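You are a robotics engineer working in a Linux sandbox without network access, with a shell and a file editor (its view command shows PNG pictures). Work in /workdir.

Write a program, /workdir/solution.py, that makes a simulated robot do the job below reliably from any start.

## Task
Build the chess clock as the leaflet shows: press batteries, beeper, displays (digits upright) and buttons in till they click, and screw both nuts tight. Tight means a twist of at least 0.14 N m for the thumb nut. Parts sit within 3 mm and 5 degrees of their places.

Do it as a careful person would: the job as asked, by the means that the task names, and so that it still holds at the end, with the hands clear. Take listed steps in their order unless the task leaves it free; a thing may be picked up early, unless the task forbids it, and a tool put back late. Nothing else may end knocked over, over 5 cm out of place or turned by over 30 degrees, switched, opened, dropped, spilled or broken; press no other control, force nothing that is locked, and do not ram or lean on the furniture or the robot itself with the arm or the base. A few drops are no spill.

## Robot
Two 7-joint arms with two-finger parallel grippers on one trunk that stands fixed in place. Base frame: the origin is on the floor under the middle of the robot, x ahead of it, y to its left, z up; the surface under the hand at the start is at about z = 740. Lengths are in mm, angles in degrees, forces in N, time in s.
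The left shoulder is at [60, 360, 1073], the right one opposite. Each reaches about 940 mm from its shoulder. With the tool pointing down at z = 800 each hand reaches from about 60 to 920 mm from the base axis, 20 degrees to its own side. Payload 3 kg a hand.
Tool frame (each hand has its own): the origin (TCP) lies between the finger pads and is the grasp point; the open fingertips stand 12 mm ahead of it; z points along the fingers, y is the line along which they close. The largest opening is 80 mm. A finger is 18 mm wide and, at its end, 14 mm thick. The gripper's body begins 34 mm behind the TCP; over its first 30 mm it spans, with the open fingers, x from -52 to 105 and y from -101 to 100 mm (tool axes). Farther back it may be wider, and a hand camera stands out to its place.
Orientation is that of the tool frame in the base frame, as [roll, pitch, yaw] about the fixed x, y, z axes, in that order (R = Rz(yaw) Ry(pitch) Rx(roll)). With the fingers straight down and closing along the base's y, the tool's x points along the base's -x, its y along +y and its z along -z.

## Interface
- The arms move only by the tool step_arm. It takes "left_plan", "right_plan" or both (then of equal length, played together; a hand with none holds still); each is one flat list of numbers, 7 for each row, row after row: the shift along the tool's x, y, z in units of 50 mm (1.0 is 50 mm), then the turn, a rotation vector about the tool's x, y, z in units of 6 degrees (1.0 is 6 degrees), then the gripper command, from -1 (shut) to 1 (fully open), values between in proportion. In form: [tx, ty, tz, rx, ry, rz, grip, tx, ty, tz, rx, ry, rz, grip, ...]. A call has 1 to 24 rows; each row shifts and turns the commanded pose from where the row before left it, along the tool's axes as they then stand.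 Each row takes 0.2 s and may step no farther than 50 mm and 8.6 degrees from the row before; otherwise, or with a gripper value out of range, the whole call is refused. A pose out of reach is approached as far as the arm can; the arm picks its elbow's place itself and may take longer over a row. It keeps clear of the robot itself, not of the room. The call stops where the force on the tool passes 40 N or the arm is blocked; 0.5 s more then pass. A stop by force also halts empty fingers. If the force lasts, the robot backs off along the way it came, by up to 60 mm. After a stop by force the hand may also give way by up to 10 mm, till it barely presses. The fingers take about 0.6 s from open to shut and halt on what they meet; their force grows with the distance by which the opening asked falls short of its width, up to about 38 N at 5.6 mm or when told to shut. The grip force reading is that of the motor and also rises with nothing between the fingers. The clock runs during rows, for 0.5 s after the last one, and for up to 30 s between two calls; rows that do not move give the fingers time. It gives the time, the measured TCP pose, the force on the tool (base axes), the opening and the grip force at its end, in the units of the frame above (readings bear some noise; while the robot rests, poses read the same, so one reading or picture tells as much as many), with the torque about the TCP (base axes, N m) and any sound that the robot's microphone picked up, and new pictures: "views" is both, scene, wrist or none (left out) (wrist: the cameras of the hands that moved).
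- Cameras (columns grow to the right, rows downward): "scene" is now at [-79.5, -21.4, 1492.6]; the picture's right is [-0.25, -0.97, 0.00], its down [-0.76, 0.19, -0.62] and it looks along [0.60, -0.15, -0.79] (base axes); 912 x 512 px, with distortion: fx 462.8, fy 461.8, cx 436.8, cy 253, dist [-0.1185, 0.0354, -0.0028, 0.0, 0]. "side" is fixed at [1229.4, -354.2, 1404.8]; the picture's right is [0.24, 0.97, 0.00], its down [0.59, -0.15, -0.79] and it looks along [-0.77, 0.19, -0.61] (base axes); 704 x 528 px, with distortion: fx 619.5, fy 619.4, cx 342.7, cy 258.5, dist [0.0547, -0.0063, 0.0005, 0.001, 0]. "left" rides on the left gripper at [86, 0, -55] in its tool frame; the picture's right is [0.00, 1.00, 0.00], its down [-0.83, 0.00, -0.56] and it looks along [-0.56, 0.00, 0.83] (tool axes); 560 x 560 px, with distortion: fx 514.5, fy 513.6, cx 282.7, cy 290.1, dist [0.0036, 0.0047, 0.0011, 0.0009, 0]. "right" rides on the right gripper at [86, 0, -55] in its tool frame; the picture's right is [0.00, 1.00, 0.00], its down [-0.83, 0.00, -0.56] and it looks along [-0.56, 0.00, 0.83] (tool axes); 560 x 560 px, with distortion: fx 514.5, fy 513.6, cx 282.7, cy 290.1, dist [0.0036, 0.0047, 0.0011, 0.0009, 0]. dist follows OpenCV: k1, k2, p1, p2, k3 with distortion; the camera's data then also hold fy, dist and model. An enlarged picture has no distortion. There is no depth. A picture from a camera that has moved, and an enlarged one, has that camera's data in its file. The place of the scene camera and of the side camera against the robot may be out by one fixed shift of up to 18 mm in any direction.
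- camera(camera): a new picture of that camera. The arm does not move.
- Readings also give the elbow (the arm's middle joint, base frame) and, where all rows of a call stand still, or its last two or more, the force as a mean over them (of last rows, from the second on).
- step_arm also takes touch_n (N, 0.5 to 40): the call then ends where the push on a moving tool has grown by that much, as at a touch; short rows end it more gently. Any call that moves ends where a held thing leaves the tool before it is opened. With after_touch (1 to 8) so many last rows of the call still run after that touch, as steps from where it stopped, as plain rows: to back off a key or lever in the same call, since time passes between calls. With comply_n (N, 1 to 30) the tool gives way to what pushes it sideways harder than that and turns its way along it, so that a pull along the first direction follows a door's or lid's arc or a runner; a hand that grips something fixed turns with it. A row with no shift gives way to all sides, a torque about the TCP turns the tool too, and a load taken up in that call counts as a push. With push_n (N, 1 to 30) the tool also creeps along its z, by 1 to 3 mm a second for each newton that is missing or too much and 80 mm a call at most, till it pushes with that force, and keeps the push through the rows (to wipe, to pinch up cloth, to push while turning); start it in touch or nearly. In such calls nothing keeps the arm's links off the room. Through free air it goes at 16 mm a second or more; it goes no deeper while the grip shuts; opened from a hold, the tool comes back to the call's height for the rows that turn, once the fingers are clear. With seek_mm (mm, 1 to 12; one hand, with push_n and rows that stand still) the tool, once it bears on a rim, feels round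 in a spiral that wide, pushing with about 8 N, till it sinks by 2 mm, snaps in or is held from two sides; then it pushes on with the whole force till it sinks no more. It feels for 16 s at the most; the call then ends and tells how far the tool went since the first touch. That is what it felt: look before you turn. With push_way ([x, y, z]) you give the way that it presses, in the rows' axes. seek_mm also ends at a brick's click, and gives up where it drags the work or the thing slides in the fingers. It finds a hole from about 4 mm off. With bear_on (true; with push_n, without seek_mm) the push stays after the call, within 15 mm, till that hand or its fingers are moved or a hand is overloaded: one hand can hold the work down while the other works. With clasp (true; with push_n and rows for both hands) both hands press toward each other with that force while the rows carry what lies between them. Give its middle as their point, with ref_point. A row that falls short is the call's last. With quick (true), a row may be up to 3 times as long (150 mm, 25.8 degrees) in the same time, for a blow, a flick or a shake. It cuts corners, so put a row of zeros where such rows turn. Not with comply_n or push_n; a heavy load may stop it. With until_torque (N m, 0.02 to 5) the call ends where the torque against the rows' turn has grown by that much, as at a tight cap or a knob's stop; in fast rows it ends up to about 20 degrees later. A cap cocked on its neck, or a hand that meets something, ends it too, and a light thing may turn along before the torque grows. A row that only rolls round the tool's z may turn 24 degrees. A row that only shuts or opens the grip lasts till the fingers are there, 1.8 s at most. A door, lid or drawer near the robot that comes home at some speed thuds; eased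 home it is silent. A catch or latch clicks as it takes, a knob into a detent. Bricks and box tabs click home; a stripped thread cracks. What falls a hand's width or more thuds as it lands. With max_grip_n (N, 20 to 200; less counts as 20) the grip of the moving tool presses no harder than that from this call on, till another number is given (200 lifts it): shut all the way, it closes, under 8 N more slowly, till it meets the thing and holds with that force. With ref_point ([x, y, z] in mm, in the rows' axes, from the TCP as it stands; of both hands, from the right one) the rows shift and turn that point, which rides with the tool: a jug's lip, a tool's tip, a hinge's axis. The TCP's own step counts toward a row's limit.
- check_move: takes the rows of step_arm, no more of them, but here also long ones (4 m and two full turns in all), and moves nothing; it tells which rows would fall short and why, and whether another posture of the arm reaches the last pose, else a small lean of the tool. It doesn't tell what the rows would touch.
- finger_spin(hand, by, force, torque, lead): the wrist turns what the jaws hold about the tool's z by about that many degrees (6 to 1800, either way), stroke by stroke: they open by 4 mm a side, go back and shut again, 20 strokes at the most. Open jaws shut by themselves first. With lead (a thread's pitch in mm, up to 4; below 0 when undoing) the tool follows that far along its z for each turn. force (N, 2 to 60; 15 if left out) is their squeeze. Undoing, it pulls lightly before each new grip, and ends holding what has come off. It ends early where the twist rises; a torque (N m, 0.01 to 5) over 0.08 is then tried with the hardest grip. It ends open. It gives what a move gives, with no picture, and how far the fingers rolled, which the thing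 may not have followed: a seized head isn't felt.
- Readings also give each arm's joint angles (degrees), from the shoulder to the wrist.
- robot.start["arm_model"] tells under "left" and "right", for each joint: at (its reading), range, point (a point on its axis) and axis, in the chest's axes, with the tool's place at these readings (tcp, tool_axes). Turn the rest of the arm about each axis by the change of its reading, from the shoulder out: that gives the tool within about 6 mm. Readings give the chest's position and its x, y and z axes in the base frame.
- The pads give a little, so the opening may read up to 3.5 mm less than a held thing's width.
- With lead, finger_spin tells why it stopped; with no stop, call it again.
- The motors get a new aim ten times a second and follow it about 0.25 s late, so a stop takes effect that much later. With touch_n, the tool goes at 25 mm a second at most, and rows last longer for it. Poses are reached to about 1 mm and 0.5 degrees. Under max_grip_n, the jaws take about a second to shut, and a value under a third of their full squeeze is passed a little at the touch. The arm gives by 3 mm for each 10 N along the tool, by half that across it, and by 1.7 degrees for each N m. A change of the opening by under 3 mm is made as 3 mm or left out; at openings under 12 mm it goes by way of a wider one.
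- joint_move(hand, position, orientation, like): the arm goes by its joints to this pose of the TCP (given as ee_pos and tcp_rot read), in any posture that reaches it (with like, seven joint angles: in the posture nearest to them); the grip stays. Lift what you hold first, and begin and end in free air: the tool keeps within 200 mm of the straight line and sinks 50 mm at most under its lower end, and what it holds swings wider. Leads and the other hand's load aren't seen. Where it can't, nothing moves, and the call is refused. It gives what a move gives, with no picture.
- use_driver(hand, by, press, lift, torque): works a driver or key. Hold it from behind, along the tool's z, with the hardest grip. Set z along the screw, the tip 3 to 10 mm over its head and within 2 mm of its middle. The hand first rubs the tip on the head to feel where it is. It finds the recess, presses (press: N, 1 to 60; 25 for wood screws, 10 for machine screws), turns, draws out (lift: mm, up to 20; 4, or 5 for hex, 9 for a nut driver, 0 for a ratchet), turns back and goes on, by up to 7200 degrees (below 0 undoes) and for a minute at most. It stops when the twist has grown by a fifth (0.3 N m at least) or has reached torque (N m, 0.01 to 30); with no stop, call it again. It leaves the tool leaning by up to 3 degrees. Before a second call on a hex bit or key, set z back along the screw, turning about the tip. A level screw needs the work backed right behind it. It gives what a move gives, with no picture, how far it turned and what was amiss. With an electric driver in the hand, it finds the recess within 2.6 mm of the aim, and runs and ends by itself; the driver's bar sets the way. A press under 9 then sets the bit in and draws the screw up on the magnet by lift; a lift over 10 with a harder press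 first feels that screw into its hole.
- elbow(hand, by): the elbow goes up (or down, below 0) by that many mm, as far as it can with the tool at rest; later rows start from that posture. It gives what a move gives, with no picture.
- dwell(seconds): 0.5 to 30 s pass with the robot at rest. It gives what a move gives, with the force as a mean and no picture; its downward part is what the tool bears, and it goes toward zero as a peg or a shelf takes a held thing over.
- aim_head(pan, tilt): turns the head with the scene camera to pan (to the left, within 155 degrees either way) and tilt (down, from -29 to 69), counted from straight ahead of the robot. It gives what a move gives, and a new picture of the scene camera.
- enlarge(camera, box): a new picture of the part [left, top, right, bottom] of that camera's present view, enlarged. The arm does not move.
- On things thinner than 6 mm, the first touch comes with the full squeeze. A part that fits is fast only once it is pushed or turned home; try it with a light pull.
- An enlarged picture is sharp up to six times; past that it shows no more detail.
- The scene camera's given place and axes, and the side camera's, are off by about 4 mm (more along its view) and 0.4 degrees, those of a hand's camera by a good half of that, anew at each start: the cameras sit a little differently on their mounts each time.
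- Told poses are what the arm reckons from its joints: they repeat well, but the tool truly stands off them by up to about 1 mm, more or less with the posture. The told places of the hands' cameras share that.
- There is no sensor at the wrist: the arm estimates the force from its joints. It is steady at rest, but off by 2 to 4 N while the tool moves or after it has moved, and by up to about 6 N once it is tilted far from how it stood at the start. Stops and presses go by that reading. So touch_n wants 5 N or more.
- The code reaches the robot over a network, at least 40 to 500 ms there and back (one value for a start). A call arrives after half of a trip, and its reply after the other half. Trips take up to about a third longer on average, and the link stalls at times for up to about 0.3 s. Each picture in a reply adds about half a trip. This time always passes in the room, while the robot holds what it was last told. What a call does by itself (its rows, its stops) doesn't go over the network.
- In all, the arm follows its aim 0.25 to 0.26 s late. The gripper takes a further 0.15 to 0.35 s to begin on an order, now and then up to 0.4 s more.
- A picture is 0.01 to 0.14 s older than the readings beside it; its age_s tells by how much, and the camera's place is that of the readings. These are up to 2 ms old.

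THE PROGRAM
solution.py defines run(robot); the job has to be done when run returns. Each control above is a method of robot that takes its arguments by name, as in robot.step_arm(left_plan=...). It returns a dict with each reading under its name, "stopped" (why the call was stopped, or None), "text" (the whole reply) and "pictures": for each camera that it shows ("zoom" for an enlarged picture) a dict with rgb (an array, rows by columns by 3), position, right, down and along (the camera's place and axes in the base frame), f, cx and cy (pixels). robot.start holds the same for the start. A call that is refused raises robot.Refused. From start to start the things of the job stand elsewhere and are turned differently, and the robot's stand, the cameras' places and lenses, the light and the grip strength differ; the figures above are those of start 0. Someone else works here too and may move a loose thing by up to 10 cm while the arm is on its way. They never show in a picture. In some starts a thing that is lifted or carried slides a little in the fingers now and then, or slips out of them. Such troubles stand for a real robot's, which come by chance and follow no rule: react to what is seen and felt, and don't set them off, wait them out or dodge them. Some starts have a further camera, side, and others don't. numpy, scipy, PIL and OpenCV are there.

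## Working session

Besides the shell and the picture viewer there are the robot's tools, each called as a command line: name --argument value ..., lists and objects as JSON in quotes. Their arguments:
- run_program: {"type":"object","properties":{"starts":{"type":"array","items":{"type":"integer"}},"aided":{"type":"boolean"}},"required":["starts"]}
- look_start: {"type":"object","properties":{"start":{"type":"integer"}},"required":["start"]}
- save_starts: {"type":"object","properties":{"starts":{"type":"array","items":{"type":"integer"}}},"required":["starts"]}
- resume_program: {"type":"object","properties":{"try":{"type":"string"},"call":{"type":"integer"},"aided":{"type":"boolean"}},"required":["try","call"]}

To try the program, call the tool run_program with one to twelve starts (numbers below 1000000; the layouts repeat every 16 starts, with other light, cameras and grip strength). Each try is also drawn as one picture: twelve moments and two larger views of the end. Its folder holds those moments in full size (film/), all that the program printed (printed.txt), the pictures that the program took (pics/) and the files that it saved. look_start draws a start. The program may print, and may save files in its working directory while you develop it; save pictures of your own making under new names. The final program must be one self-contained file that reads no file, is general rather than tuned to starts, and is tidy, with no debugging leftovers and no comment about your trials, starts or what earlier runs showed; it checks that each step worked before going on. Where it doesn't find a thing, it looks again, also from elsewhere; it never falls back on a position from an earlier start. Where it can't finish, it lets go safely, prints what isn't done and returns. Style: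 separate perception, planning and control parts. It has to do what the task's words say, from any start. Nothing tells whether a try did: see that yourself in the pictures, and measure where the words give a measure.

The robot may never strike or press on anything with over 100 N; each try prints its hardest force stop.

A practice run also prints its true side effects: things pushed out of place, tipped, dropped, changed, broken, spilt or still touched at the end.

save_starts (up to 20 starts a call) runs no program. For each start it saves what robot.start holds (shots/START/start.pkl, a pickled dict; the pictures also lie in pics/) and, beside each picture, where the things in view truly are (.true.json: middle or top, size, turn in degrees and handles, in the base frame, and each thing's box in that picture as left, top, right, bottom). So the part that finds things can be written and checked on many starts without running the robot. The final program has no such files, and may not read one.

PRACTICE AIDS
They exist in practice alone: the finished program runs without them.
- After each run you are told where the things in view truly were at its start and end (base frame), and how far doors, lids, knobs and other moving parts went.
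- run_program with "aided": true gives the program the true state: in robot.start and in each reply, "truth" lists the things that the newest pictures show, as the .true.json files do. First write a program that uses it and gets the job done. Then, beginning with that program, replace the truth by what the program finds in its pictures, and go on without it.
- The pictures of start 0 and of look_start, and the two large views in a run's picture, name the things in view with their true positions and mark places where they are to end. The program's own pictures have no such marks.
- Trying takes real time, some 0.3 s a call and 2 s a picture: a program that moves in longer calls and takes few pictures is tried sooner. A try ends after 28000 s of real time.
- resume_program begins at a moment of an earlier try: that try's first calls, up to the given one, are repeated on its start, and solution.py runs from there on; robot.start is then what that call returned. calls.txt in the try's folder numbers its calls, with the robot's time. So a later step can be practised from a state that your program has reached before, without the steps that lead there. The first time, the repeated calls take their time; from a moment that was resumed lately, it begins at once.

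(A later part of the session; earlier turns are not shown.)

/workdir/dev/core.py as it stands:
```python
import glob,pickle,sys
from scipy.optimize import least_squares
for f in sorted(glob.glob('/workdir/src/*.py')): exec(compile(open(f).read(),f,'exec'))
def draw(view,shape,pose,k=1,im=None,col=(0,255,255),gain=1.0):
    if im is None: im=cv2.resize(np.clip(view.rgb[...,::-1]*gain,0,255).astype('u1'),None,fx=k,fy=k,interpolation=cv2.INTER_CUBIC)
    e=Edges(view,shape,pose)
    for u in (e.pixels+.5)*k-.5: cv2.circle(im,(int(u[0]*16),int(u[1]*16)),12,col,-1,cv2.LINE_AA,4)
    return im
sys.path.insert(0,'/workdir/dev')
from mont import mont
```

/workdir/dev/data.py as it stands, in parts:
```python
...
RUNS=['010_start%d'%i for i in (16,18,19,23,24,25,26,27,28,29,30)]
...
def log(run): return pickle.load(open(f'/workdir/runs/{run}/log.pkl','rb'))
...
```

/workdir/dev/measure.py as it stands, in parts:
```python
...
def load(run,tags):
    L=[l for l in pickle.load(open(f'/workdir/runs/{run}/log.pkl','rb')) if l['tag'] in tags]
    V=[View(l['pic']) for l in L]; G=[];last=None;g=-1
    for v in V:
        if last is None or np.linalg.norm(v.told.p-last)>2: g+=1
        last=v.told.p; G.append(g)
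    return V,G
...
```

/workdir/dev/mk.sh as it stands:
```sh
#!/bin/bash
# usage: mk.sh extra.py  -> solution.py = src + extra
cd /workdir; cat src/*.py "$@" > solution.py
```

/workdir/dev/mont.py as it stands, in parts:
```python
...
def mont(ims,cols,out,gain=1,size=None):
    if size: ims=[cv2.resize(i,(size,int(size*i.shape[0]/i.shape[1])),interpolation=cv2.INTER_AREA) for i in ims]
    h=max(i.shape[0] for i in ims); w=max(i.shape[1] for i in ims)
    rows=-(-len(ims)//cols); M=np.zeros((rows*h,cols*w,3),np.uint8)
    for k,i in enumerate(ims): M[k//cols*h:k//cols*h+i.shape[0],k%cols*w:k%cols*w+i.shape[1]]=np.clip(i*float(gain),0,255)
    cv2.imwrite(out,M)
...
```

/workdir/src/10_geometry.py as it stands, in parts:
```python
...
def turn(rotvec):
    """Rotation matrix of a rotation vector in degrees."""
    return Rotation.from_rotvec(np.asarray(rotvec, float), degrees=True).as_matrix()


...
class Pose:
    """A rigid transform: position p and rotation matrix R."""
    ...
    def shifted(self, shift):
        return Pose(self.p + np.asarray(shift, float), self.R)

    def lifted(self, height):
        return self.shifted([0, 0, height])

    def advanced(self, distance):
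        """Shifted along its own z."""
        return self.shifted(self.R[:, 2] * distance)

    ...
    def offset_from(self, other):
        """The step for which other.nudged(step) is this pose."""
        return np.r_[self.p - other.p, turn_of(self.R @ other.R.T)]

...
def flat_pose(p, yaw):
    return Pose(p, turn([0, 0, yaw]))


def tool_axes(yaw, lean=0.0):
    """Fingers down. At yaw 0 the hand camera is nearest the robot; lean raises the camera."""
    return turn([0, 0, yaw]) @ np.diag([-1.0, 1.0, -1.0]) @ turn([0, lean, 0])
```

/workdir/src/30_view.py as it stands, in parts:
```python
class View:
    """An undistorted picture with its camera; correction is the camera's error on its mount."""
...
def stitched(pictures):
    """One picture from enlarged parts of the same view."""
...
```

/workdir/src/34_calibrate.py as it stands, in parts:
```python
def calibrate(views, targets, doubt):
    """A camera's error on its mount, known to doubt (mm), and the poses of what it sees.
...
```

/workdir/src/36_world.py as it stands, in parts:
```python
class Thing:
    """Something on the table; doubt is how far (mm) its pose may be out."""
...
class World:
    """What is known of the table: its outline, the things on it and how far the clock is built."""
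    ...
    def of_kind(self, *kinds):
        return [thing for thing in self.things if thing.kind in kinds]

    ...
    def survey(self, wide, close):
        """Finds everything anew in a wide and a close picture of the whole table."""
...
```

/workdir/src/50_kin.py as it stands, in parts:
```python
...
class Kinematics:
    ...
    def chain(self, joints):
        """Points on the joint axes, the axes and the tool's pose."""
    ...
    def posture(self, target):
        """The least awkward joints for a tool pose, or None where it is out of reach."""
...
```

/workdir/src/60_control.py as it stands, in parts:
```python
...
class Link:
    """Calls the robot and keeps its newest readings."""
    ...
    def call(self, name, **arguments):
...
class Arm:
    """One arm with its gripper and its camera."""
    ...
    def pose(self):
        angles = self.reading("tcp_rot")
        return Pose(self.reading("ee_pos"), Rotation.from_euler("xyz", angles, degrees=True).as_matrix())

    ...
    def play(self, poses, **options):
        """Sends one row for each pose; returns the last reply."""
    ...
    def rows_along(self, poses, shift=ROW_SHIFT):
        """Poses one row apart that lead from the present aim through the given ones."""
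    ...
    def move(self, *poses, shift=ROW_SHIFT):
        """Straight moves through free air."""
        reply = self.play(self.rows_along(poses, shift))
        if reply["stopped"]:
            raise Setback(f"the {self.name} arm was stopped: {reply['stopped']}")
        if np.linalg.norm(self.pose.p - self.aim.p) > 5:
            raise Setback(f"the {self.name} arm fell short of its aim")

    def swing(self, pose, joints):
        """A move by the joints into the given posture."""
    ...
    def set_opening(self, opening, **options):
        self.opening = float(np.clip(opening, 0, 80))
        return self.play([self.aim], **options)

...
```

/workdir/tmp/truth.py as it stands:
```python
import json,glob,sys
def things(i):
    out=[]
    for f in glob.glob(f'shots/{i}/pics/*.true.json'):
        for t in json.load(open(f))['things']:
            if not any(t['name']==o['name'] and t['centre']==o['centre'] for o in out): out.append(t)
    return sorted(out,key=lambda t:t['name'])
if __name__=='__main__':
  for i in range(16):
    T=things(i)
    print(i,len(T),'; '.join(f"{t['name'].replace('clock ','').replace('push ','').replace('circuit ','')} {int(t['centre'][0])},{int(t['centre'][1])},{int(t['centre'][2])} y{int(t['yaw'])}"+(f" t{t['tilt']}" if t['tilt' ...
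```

View /workdir/start0/pics/000_scene.png

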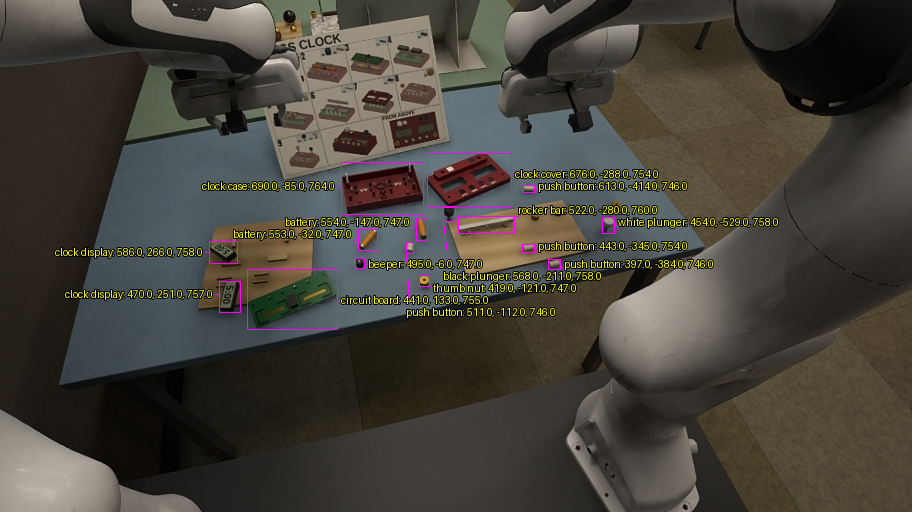

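```bash
cd /workdir && python3 - <<'E'
import sys; sys.path.insert(0,'tmp')
from truth import things
for i in range(16):
    T=things(i)
    S={'clock case':'CASE','clock cover':'cov','circuit board':'brd','clock display':'dsp','battery':'bat','beeper':'bpr','push button':'btn','thumb nut':'nut','white plunger':'wp','black plunger':'bp','rocker bar':'rk'}
    print(i,' '.join(f"{S[t['name']]}:{int(t['centre'][0])},{int(t['centre'][1])}"+(f",y{int(t['yaw'])}" if S[t['name']] in('CASE','cov','brd','rk') else '')+(f",t{t['tilt']}" if t['tilt'] and S[t['name']] not in('btn','bat') else '') for t in T))
E
nproc; python3 -c "
import pickle;s=pickle.load(open('/workdir/shots/0/start.pkl','rb'));print(s.keys());print(s['arm_model']['left']['range'])"
```

```text
0 bat:553,-32 bat:554,-147 bpr:495,-6 bp:568,-211 brd:441,133,y103,t8 CASE:690,-85,y90 cov:676,-288,y-74 dsp:470,251,t8 dsp:586,266,t8 btn:511,-112 btn:397,-384 btn:443,-345 btn:613,-414 rk:522,-280,y-90 nut:419,-121 wp:454,-529
1 bat:601,67 bat:406,-5 bpr:574,184 bp:429,-455 brd:637,248,y-95 CASE:532,-36,y-176 cov:725,-368,y-12 dsp:531,265,t11 dsp:667,-79 btn:532,-459 btn:526,63 btn:485,-457 btn:408,-505 rk:522,-230,y-90 nut:604,-484 wp:598,-189
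2 bat:677,29 bat:562,32 bpr:697,-18 bp:836,-245 brd:846,225,y-174,t4 CASE:790,-53,y-90 cov:838,-382,y37 dsp:583,-85 dsp:694,-152 btn:532,-428 btn:616,-161 btn:627,-238 btn:754,-220 rk:672,-280,y-90 nut:645,-36 wp:604,-532
3 bat:563,125 bat:667,108 bpr:506,-59 bp:648,-370 brd:648,426,y-82,t7 CASE:746,-32,y-89 cov:752,-234,y108 dsp:509,386 dsp:729,222,t10 btn:728,112 btn:588,20 btn:484,75 btn:835,-85 rk:622,-180,y-90 nut:586,-22 wp:476,-236
4 bat:499,58 bat:760,169 bpr:516,-90 bp:426,-258 brd:599,169,y-168,t6 CASE:610,-30,y-90 cov:790,-337,y-30 dsp:433,202 dsp:698,4 btn:760,-60 btn:541,-288 btn:548,-136 btn:690,-477 rk:572,-230,y-90 nut:449,-437 wp:481,-50
5 bat:465,281 bat:554,40 bpr:501,-156 bp:651,-442 brd:750,259,y14,t9 CASE:587,-93,y-87 cov:726,-316,y-77 dsp:510,114,t10 dsp:608,121 btn:630,-330 btn:713,-52 btn:690,-147 btn:560,-534 rk:572,-280,y-90 nut:444,-299 wp:601,-447
6 bat:665,-16 bat:402,-111 bpr:475,115 bp:500,-619 brd:703,-155,y83 CASE:518,-144,y-76 cov:649,-347,y-89 dsp:407,-36 dsp:650,180 btn:740,-338 btn:625,-167 btn:415,-189 btn:639,-492 rk:539,-336,y-89 nut:501,-350 wp:478,-449
7 bat:586,404 bat:594,242 bpr:630,-11 bp:857,-135 brd:738,198,y-67,t6 CASE:725,7,y-90 cov:877,-284,y-22 dsp:839,238 dsp:534,194 btn:825,-49 btn:616,-61 btn:574,5 btn:622,31 rk:672,-180,y-90 nut:628,-312 wp:813,-111
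8 bat:869,219 bat:524,189 bpr:711,118 bp:658,151 brd:609,403,y166,t11 CASE:801,42,y-89 cov:818,-204,y-110 dsp:577,43 dsp:588,237,t14 btn:650,-18 btn:677,45 btn:683,-356 btn:653,-266 rk:682,-83,y-91 nut:623,-317 wp:628,-159
9 bat:496,169 bat:755,-137 bpr:501,-44 bp:615,-516 brd:749,128,y-23,t13 CASE:646,-56,y89 cov:750,-310,y-90 dsp:519,284 dsp:589,141 btn:899,-318 btn:668,-510 btn:842,-156 btn:711,-184 rk:642,-261,y-90 nut:516,-452,t90 wp:569,-382
10 bat:613,137 bat:654,142 bpr:756,344 bp:618,-482 brd:789,167,y78,t8 CASE:660,-30,y-90 cov:802,-305,y-106 dsp:509,187 dsp:761,-64 btn:573,96 btn:628,-324 btn:737,-168 btn:699,-150 rk:609,-219,y-91 nut:561,-97 wp:569,-235
11 bat:617,401 bat:528,307 bpr:597,102 bp:802,-254 brd:728,108,y-110 CASE:553,-17,y177 cov:705,-201,y-95 dsp:753,279,t8 dsp:519,171,t9 btn:529,104 btn:440,-223 btn:533,-438 btn:436,-160 rk:572,-180,y-90 nut:622,-334,t90 wp:651,-331
12 bat:494,320 bat:697,-47 bpr:515,97 bp:552,-52 brd:759,212,y-141,t14 CASE:656,73,y1 cov:774,-167,y-172 dsp:502,183 dsp:645,402 btn:814,73 btn:763,-25 btn:532,-175 btn:633,-466 rk:622,-180,y-90 nut:526,-434 wp:734,-281
13 bat:516,447 bat:491,196 bpr:435,227 bp:560,-394 brd:671,226,y85,t5 CASE:633,39,y-91 cov:704,-198,y-97 dsp:521,64 dsp:460,106 btn:754,77 btn:468,17 btn:591,-249 btn:528,-124 rk:566,-158,y-88 nut:425,-372 wp:787,-369
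14 bat:497,176 bat:609,395 bpr:563,-51 bp:523,-350 brd:778,283,y-90,t10 CASE:635,65,y11 cov:850,-320,y-26 dsp:498,258 dsp:600,222 btn:783,-88 btn:513,-17 btn:517,-64 btn:537,-112 rk:622,-180,y-90 nut:775,-196 wp:522,-186
15 bat:454,116 bat:526,38 bpr:559,329 bp:563,-431 brd:719,171,y-59,t14 CASE:671,12,y-178 cov:724,-242,y-90 dsp:522,249 dsp:581,414 btn:462,242 btn:553,-111 btn:736,-399 btn:450,-36 rk:586,-163,y-91 nut:662,-119 wp:458,-210
2
dict_keys(['stopped', 'text', 'time_s', 'left_ee_pos', 'left_tcp_rot', 'left_contact_force', 'left_wrist_torque', 'left_grip_width', 'left_grasp_force', 'left_joint angles', 'left_elbow', 'right_ee_pos', 'right_tcp_rot', 'right_contact_force', 'right_wrist_torque', 'right_grip_width', 'right_grasp_force', 'right_joint angles', 'right_elbow', 'chest position', 'chest axes', 'head pan, tilt', 'pictures', 'arm_model'])
[[-164.0, 164.0], [-99.0, 99.0], [-164.0, 164.0], [6.0, 174.0], [-164.0, 164.0], [-33.0, 179.0], [-209.0, 119.0]]
```

```bash
cd /workdir && cat > dev/exp1.py <<'E'
def run(robot):
    link=Link(robot); A={h:Arm(link,h) for h in('left','right')}
    def travel(a,T):
        q1=a.kinematics.posture(T); q0=a.joints; z=max(880,a.aim.p[2],T.p[2])
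        P=[Pose([*a.aim.p[:2],z],a.aim.R)]; p0=P[0].p; p1=np.array([*T.p[:2],z]); n=int(np.abs(q1-q0).max()/40)+1
        for i in range(1,n): P.append(Pose(p0+(p1-p0)*i/n,a.kinematics.chain(q0+(q1-q0)*i/n)[2].R))
        a.move(*P,Pose(p1,T.R),T)
        if np.abs(a.joints-q1).max()>25: print('reposture',a.joints,q1.round()); a.swing(T,q1)
    def park(a): travel(a,Pose([300,a.side*500,1000],tool_axes(0)))
    t=[t for t in robot.start['truth'] if t['name']=='clock case'][0]
    for a in A.values(): park(a)
    for g,k in((A['right'],A['left']),(A['left'],A['right'])):
        G=Pose([560,0,865],tool_axes(-90*g.side,-45)); g.opening=13; k.opening=21
        travel(g,G)
        K=G@Pose([-24.2,0,6.5],np.array([[0,0,1.],[0,-1,0],[1,0,0]]).T)
        travel(k,K.advanced(-70)); print(g.joints,k.joints)
        link.call('camera',camera=k.name)
        for d in(30,10,0):
            r=k.play(k.rows_along([K.advanced(-d)],10)); print(d,k.pose.offset_from(K.advanced(-d)).round(1),g.pose.offset_from(G).round(1),r['stopped'],k.force)
        print(r['text'][:300])
        link.call('camera',camera=k.name); link.call('camera',camera=g.name); link.call('camera',camera='scene')
        k.aim=k.pose; k.move(K.advanced(-80)); park(k); park(g)
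    a=A['left']; C=flat_pose([*t['centre'][:2],740],t['yaw'])
    U=C@Pose([0,-48.5,26],tool_axes(0)@np.eye(3)); 
    if a.kinematics.posture(U) is None: U=U@Pose([0,0,0],turn([0,0,180]))
    a.opening=14; travel(a,U.lifted(60)); a.move(U,shift=10); r=a.set_opening(0); print(r['text'])
    a.move(U.lifted(40),shift=10); link.call('camera',camera='scene')
    V=Pose(U.p+[60,90,0],turn([0,0,40])@U.R); a.move(V.lifted(40),shift=20); a.move(V.lifted(5),shift=10); r=a.play(a.rows_along([V.lifted(-5)],5),touch_n=6); print(r['text'][:200]); a.set_opening(14); a.move(V.lifted(80)); park(a)
E
dev/mk.sh dev/exp1.py
```

```text
(no output)
```

run_program --starts '[0]' --aided true

```text
start 0: the program crashed; ended at 82 s after 35 calls; force stops 0; side effects: none; picture: runs/011_start0/film.png
truly, at the start (base frame, mm): clock case middle [690.0, -85.0, 764.0], turned 90.0 degrees; circuit board middle [441.0, 133.0, 755.0], turned 103.0 degrees; rocker bar middle [522.0, -280.0, 760.0], turned -90.0 degrees; clock cover middle [676.0, -288.0, 754.0], turned -74.0 degrees; white plunger middle [454.0, -529.0, 758.0], turned -108.0 degrees; black plunger middle [568.0, -211.0, 758.0], turned 171.0 degrees; battery middle [553.0, -32.0, 747.0], turned 137.0 degrees; battery middle [554.0, -147.0, 747.0], turned -3.0 degrees; beeper middle [495.0, -6.0, 747.0], turned 149.0 degrees; clock display middle [470.0, 251.0, 757.0], turned 166.0 degrees; clock display middle [586.0, 266.0, 758.0], turned 41.0 degrees; push button middle [511.0, -112.0, 746.0], turned -17.0 degrees; push button middle [397.0, -384.0, 746.0], turned -87.0 degrees; push button middle [443.0, -345.0, 754.0], turned -89.0 degrees; push button middle [613.0, -414.0, 746.0], turned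 67.0 degrees; thumb nut middle [419.0, -121.0, 747.0], turned 83.0 degrees
truly, at the end (base frame, mm): clock case middle [690.0, -85.0, 764.0], turned 90.0 degrees; circuit board middle [441.0, 133.0, 755.0], turned 103.0 degrees; rocker bar middle [522.0, -280.0, 760.0], turned -90.0 degrees; clock cover middle [676.0, -288.0, 754.0], turned -74.0 degrees; white plunger middle [454.0, -529.0, 758.0], turned -108.0 degrees; black plunger middle [568.0, -211.0, 758.0], turned 171.0 degrees; battery middle [553.0, -32.0, 747.0], turned 137.0 degrees; battery middle [554.0, -147.0, 747.0], turned -3.0 degrees; beeper middle [495.0, -6.0, 747.0], turned 149.0 degrees; clock display middle [470.0, 251.0, 757.0], turned 166.0 degrees; clock display middle [586.0, 266.0, 758.0], turned 41.0 degrees; push button middle [511.0, -112.0, 746.0], turned -17.0 degrees; push button middle [397.0, -384.0, 746.0], turned -87.0 degrees; push button middle [443.0, -345.0, 754.0], turned -89.0 degrees; push button middle [613.0, -414.0, 746.0], turned 67.0 degrees; thumb nut middle [419.0, -121.0, 747.0], turned 83.0 degrees
 0. ] None [-1.2 -0.3 -0.7]
10 [-0.6 -0.3  0.3  0.1 -0.1 -0.2] [ 0.1  0.5  0.2 -0.1  0.   0. ] None [-1.6 -0.9  0. ]
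0 [-0.4  0.1 -0.1  0.1 -0.1 -0.2] [ 0.1  0.4  0.2 -0.1  0.   0. ] None [-0.3  0.5 -1. ]
time_s: 30.5
left_ee_pos: [559.6, 21.8, 877.4]
left_tcp_rot: [179.9, 44.9, 89.7]
left_contact_force: [-0.3, 0.5, -1.0]
left_wrist_torque: [-0.07, -0.19, -0.01]
left_grip_width: 20.7
left_grasp_force: 0.1
left_joint angles: [22.0, 23.5, 6.7, 122.0, 75.9, 37.4, -127.2]
left_elbow: [243.2, 275.9, 1330.
reposture [-31.4 -47.7   1.2 170.8   1.2  57.1 -31.2] [ 16. -65. -48. 167. -45.  74.   6.]
reposture [-28.9 -47.6  -1.6 170.6  -1.4  56.9 -29.3] [ 16. -66. -48. 167. -45.  75.   6.]
reposture [ 143.2  -62.3 -116.7  124.5  -34.3   12.9  -52.5] [  26.   26.    4.  119.   79.   37. -128.]
reposture [ 125.4  -61.2 -105.2  131.4  -34.9   22.4  -54. ] [  20.   15.    3.  127.   70.   43. -124.]
[  25.3   26.4    5.5  119.4   78.2   36.3 -127.2] [  19.    14.5    3.8  127.2   70.2   42.8 -123.6]
30 [ 0.  -0.2 -0.  -0.1 -0.1 -0.1] [-0.2 -0.1 -0.1  0.2  0.2  0.1] None [ 1.1 -0.5  2.6]
10 [ 0.   0.3 -0.4 -0.1 -0.1 -0.1] [-0.2 -0.2 -0.1  0.2  0.2  0.1] None [ 0.8 -1.6  1.4]
0 [-0.4  0.1  0.5 -0.1 -0.1 -0.2] [-0.3 -0.1 -0.1  0.2  0.2  0.1] None [ 0.7 -1.9  0.8]
time_s: 67.5
left_ee_pos: [559.7, -0.1, 864.9]
left_tcp_rot: [-179.7, 44.8, 90.3]
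left_contact_force: [-0.7, 0.7, -0.8]
left_wrist_torque: [-0.09, -0.14, 0.06]
left_grip_width: 12.9
left_grasp_force: 0.0
left_joint angles: [25.3, 26.4, 5.5, 119.4, 78.2, 36.3, -127.2]
left_elbow: [249.9, 261.1, 1319.
reposture [-30.4 -46.6   0.2 170.2   0.2  56.7 -30.5] [ 16. -66. -48. 167. -45.  75.   6.]
reposture [-28.6 -47.4  -1.8 170.4  -1.6  57.1 -29.1] [ 16. -65. -48. 167. -45.  74.   6.]
Traceback (most recent call last):
  File "solution.py", line 1416, in run
    a.opening=14; travel(a,U.lifted(60)); a.move(U,shift=10); r=a.set_opening(0); print(r['text'])
                  ~~~~~~^^^^^^^^^^^^^^^^
  File "solution.py", line 1395, in travel
    P=[Pose([*a.aim.p[:2],z],a.aim.R)]; p0=P[0].p; p1=np.array([*T.p[:2],z]); n=int(np.abs(q1-q0).max()/40)+1
                                                                                           ~~^~~
TypeError: unsupported operand type(s) for -: 'NoneType' and 'float'
```

```bash
cd /workdir && ls runs/011_start0/pics; cat dev/mont.py; python3 - <<'E'
import sys,glob,cv2; sys.path.insert(0,'dev'); from mont import mont
fs=sorted(glob.glob('runs/011_start0/pics/*.png'))[-8:-4]; print(fs)
import numpy as np
ims=[cv2.imread(f) for f in fs]; ims=[cv2.resize(i,(i.shape[1]*400//i.shape[0],400)) for i in ims]
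cv2.imwrite('tmp/a.png',np.hstack(ims))
E
sed -i 's/for g,k in((A\[.right.\],A\[.left.\]),(A\[.left.\],A\[.right.\])):/for g,k in():/; s/Pose(\[300,a.side\*500,1000\]/Pose([430,a.side*500,1000]/; s/a=A\[.left.\]; C=/a=A["right"]; C=/; s/U.p+\[60,90,0\]/U.p+[-10,100,0]/' dev/exp1.py; dev/mk.sh dev/exp1.py
```

```text
000_left.json
000_left.png
000_right.json
000_right.png
000_scene.json
000_scene.png
000_side.json
000_side.png
011_left.json
011_left.png
016_left.json
016_left.png
017_right.json
017_right.png
018_scene.json
018_scene.png
032_right.json
032_right.png
037_right.json
037_right.png
038_left.json
038_left.png
039_scene.json
039_scene.png
import sys,cv2,numpy as np,pickle
def mont(ims,cols,out,gain=1,size=None):
    if size: ims=[cv2.resize(i,(size,int(size*i.shape[0]/i.shape[1])),interpolation=cv2.INTER_AREA) for i in ims]
    h=max(i.shape[0] for i in ims); w=max(i.shape[1] for i in ims)
    rows=-(-len(ims)//cols); M=np.zeros((rows*h,cols*w,3),np.uint8)
    for k,i in enumerate(ims): M[k//cols*h:k//cols*h+i.shape[0],k%cols*w:k%cols*w+i.shape[1]]=np.clip(i*float(gain),0,255)
    cv2.imwrite(out,M)
if __name__=='__main__':
    L=pickle.load(open(sys.argv[1]+'/log.pkl','rb')); idx=eval(sys.argv[2])
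    mont([L[i]['pic']['rgb'][...,::-1] for i in idx],int(sys.argv[3]),'tmp/a.png',float(sys.argv[4]) if len(sys.argv)>4 else 1,int(sys.argv[5]) if len(sys.argv)>5 else None)
['runs/011_start0/pics/011_left.png', 'runs/011_start0/pics/016_left.png', 'runs/011_start0/pics/017_right.png', 'runs/011_start0/pics/018_scene.png']
```

View /workdir/tmp/a.png

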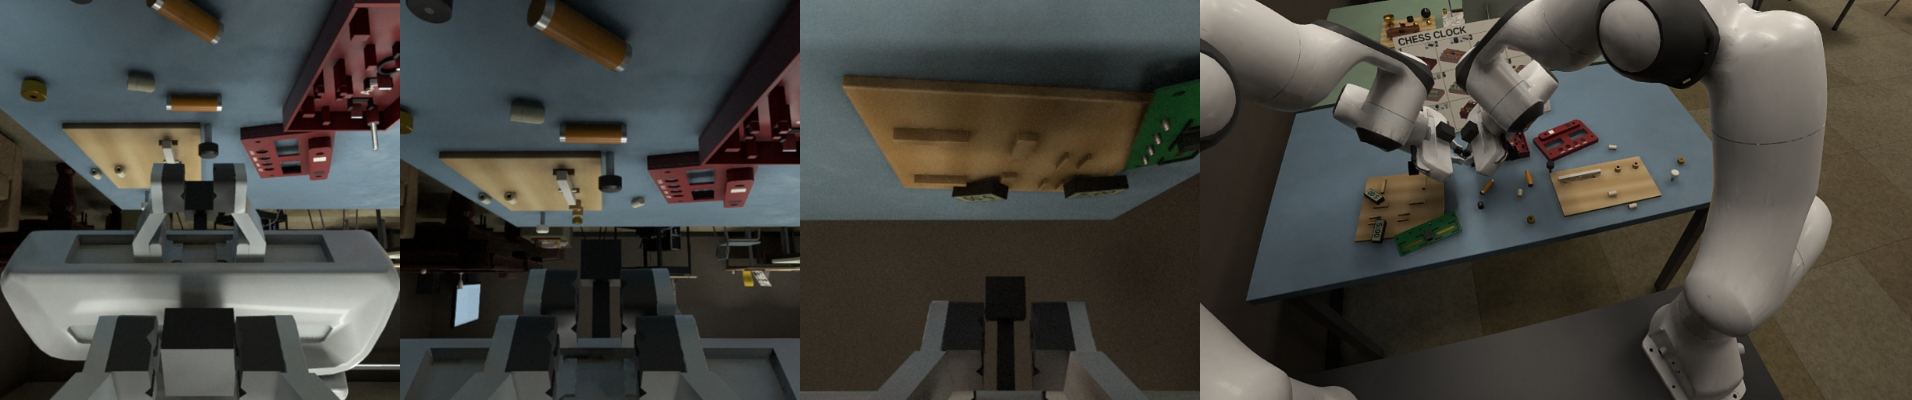

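run_program --starts '[0]' --aided true

```text
start 0: the program ran to its end; ended at 27 s after 13 calls; force stops 0; side effects: none; picture: runs/012_start0/film.png
truly, at the start (base frame, mm): clock case middle [690.0, -85.0, 764.0], turned 90.0 degrees; circuit board middle [441.0, 133.0, 755.0], turned 103.0 degrees; rocker bar middle [522.0, -280.0, 760.0], turned -90.0 degrees; clock cover middle [676.0, -288.0, 754.0], turned -74.0 degrees; white plunger middle [454.0, -529.0, 758.0], turned -108.0 degrees; black plunger middle [568.0, -211.0, 758.0], turned 171.0 degrees; battery middle [553.0, -32.0, 747.0], turned 137.0 degrees; battery middle [554.0, -147.0, 747.0], turned -3.0 degrees; beeper middle [495.0, -6.0, 747.0], turned 149.0 degrees; clock display middle [470.0, 251.0, 757.0], turned 166.0 degrees; clock display middle [586.0, 266.0, 758.0], turned 41.0 degrees; push button middle [511.0, -112.0, 746.0], turned -17.0 degrees; push button middle [397.0, -384.0, 746.0], turned -87.0 degrees; push button middle [443.0, -345.0, 754.0], turned -89.0 degrees; push button middle [613.0, -414.0, 746.0], turned 67.0 degrees; thumb nut middle [419.0, -121.0, 747.0], turned 83.0 degrees
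truly, at the end (base frame, mm): clock case middle [692.0, -16.0, 764.0], turned 130.0 degrees; circuit board middle [441.0, 133.0, 755.0], turned 103.0 degrees; rocker bar middle [522.0, -280.0, 760.0], turned -90.0 degrees; clock cover middle [676.0, -288.0, 754.0], turned -74.0 degrees; white plunger middle [454.0, -529.0, 758.0], turned -108.0 degrees; black plunger middle [568.0, -211.0, 758.0], turned 171.0 degrees; battery middle [553.0, -32.0, 747.0], turned 137.0 degrees; battery middle [554.0, -147.0, 747.0], turned -3.0 degrees; beeper middle [495.0, -6.0, 747.0], turned 149.0 degrees; clock display middle [470.0, 251.0, 757.0], turned 166.0 degrees; clock display middle [586.0, 266.0, 758.0], turned 41.0 degrees; push button middle [511.0, -112.0, 746.0], turned -17.0 degrees; push button middle [397.0, -384.0, 746.0], turned -87.0 degrees; push button middle [443.0, -345.0, 754.0], turned -89.0 degrees; push button middle [613.0, -414.0, 746.0], turned 67.0 degrees; thumb nut middle [419.0, -121.0, 747.0], turned 83.0 degrees
time_s: 12.7
left_ee_pos: [430.2, 499.9, 1000.3]
left_tcp_rot: [179.8, 0.1, 179.8]
left_contact_force: [-0.6, -0.5, -0.7]
left_mean force: [-0.69, -0.58, -0.71]
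left_wrist_torque: [-0.09, -0.09, -0.01]
left_grip_width: 80.0
left_grasp_force: 0.1
left_joint angles: [-3.5, -21.9, -17.4, 152.0, -8.8, 49.2, -14.2]
left_elbow: [13.9, 381.9, 1395.9]
right_ee_pos: [738.6, -85.3, 765.5]
right_tcp_rot: [180.0, -0.1, -90.2]
right_contact_force: [-0.3, -0.8, 1.7]
right_mean force: [-0.33, -0.88, 1.51]
right_wrist_torque: [0.25, 0.04, 0.19]
right_grip_width: 2.7
right_grasp_force: 38.2
right_joint angles: [14.4, 57.3, 10.2, 76.8, -11.9, 47.0, -61.8]
right_elbow: [356.0, -268.9, 1176.1]
right joints allow a turn about the tool's z of: [200.0, -160.0]
chest position: [-0.0, -0.1, 1072.9]
chest axes: [[1.0, 0.0, 0.0], [0.0, 1.0, 0.0], [0.0, 0.0, 1.0]]
head pan, tilt: [-14.2, 51.8]
time_s: 19.5
left_ee_pos: [430.2, 499.9, 1000.2]
left_tcp_rot: [179.8, 0.0, 179.8]
left_contact_force: [-1.4, -0.5, -0.8]
left_wrist_torque: [-0.04, -0.15, -0.02]
left_grip_width: 80.0
left_grasp_forc
```

```bash
cd /workdir
cat > tmp/t14.py <<'E'
exec(open('/workdir/dev/data.py').read())
CAL=pickle.load(open('/workdir/tmp/cal.pkl','rb')); OUT={}
for run in RUNS:
    L=log(run); w=View(L[0]['pic']); v=View(stitched([l['pic'] for l in L if l['tag']=='tile']),None,w.palette)
    W=World(); W.survey(w,v); c=max((CAL[run,h] for h in('left','right')),key=lambda c:c[3]); P=Pose(c[1],c[2]); off=P.p-W.clock.pose.p
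    v.camera=v.camera.shifted(off)
    cor,_=calibrate([v],[(CASE.shape,P,[.2,.2,.2,.05,.05,.05])]+[(t.kind.shape,t.pose.shifted(off),[10,10,.3,.1,.1,3]) for t in W.of_kind(COVER,*TRAYS)],12)
    v.camera=v.told@cor; w.camera=w.told@cor; W.survey(w,v)
    OUT[int(run[-2:])]=(W.outline,[(t.kind.name,t.pose.p,t.pose.R) for t in W.things])
pickle.dump(OUT,open('tmp/worlds.pkl','wb'))
E
python3 tmp/t14.py
cat > dev/maps.py <<'E'
KINDS={k.name:k for k in [CASE,LEAFLET,*TRAYS,*PARTS]}
def load_world(i):
    o,l=pickle.load(open('/workdir/tmp/worlds.pkl','rb'))[i]; W=World(); W.outline=o
    for n,p,R in l:
        t=W.clock if n=='case' else Thing(KINDS[n],None); t.pose=Pose(p,R); W.things.append(t)
    return W
def topmap(W,label='',k=.5,extra=()):
    im=np.full((int(800*k),int(1300*k),3),255,'u1'); uv=lambda p:(np.c_[600-p[:,1],1130-p[:,0]]*k).astype('i4')
    cv2.polylines(im,[uv(W.outline)],True,(200,100,0),1)
    for s in(360,-360): cv2.circle(im,tuple(uv(np.array([[60,s]]))[0].tolist()),int(785*k),(180,180,180),1)
    col={'red':(0,0,200),'green':(0,150,0),'wood':(80,160,220),'orange':(0,120,255),'brass':(0,180,180),'cream':(200,0,200),'white':(120,120,120)}
    for sh,P in [t.screen for t in W.things]+list(extra):
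        cv2.polylines(im,[cv2.convexHull(uv(P(sh.corners)))],True,col.get(sh.colour,(0,0,0)),1+(sh is W.clock.kind.shape))
    cv2.putText(im,label,(5,20),0,.7,(0,0,0),2); return im
E
python3 - <<'E'
exec(open('/workdir/dev/core.py').read()); exec(open('/workdir/dev/maps.py').read())
mont([topmap(load_world(i),str(i%16)) for i in (16,18,19,23,24,25,26,28,30)],3,'/workdir/tmp/a.png')
E
```

```text
(no output)
```

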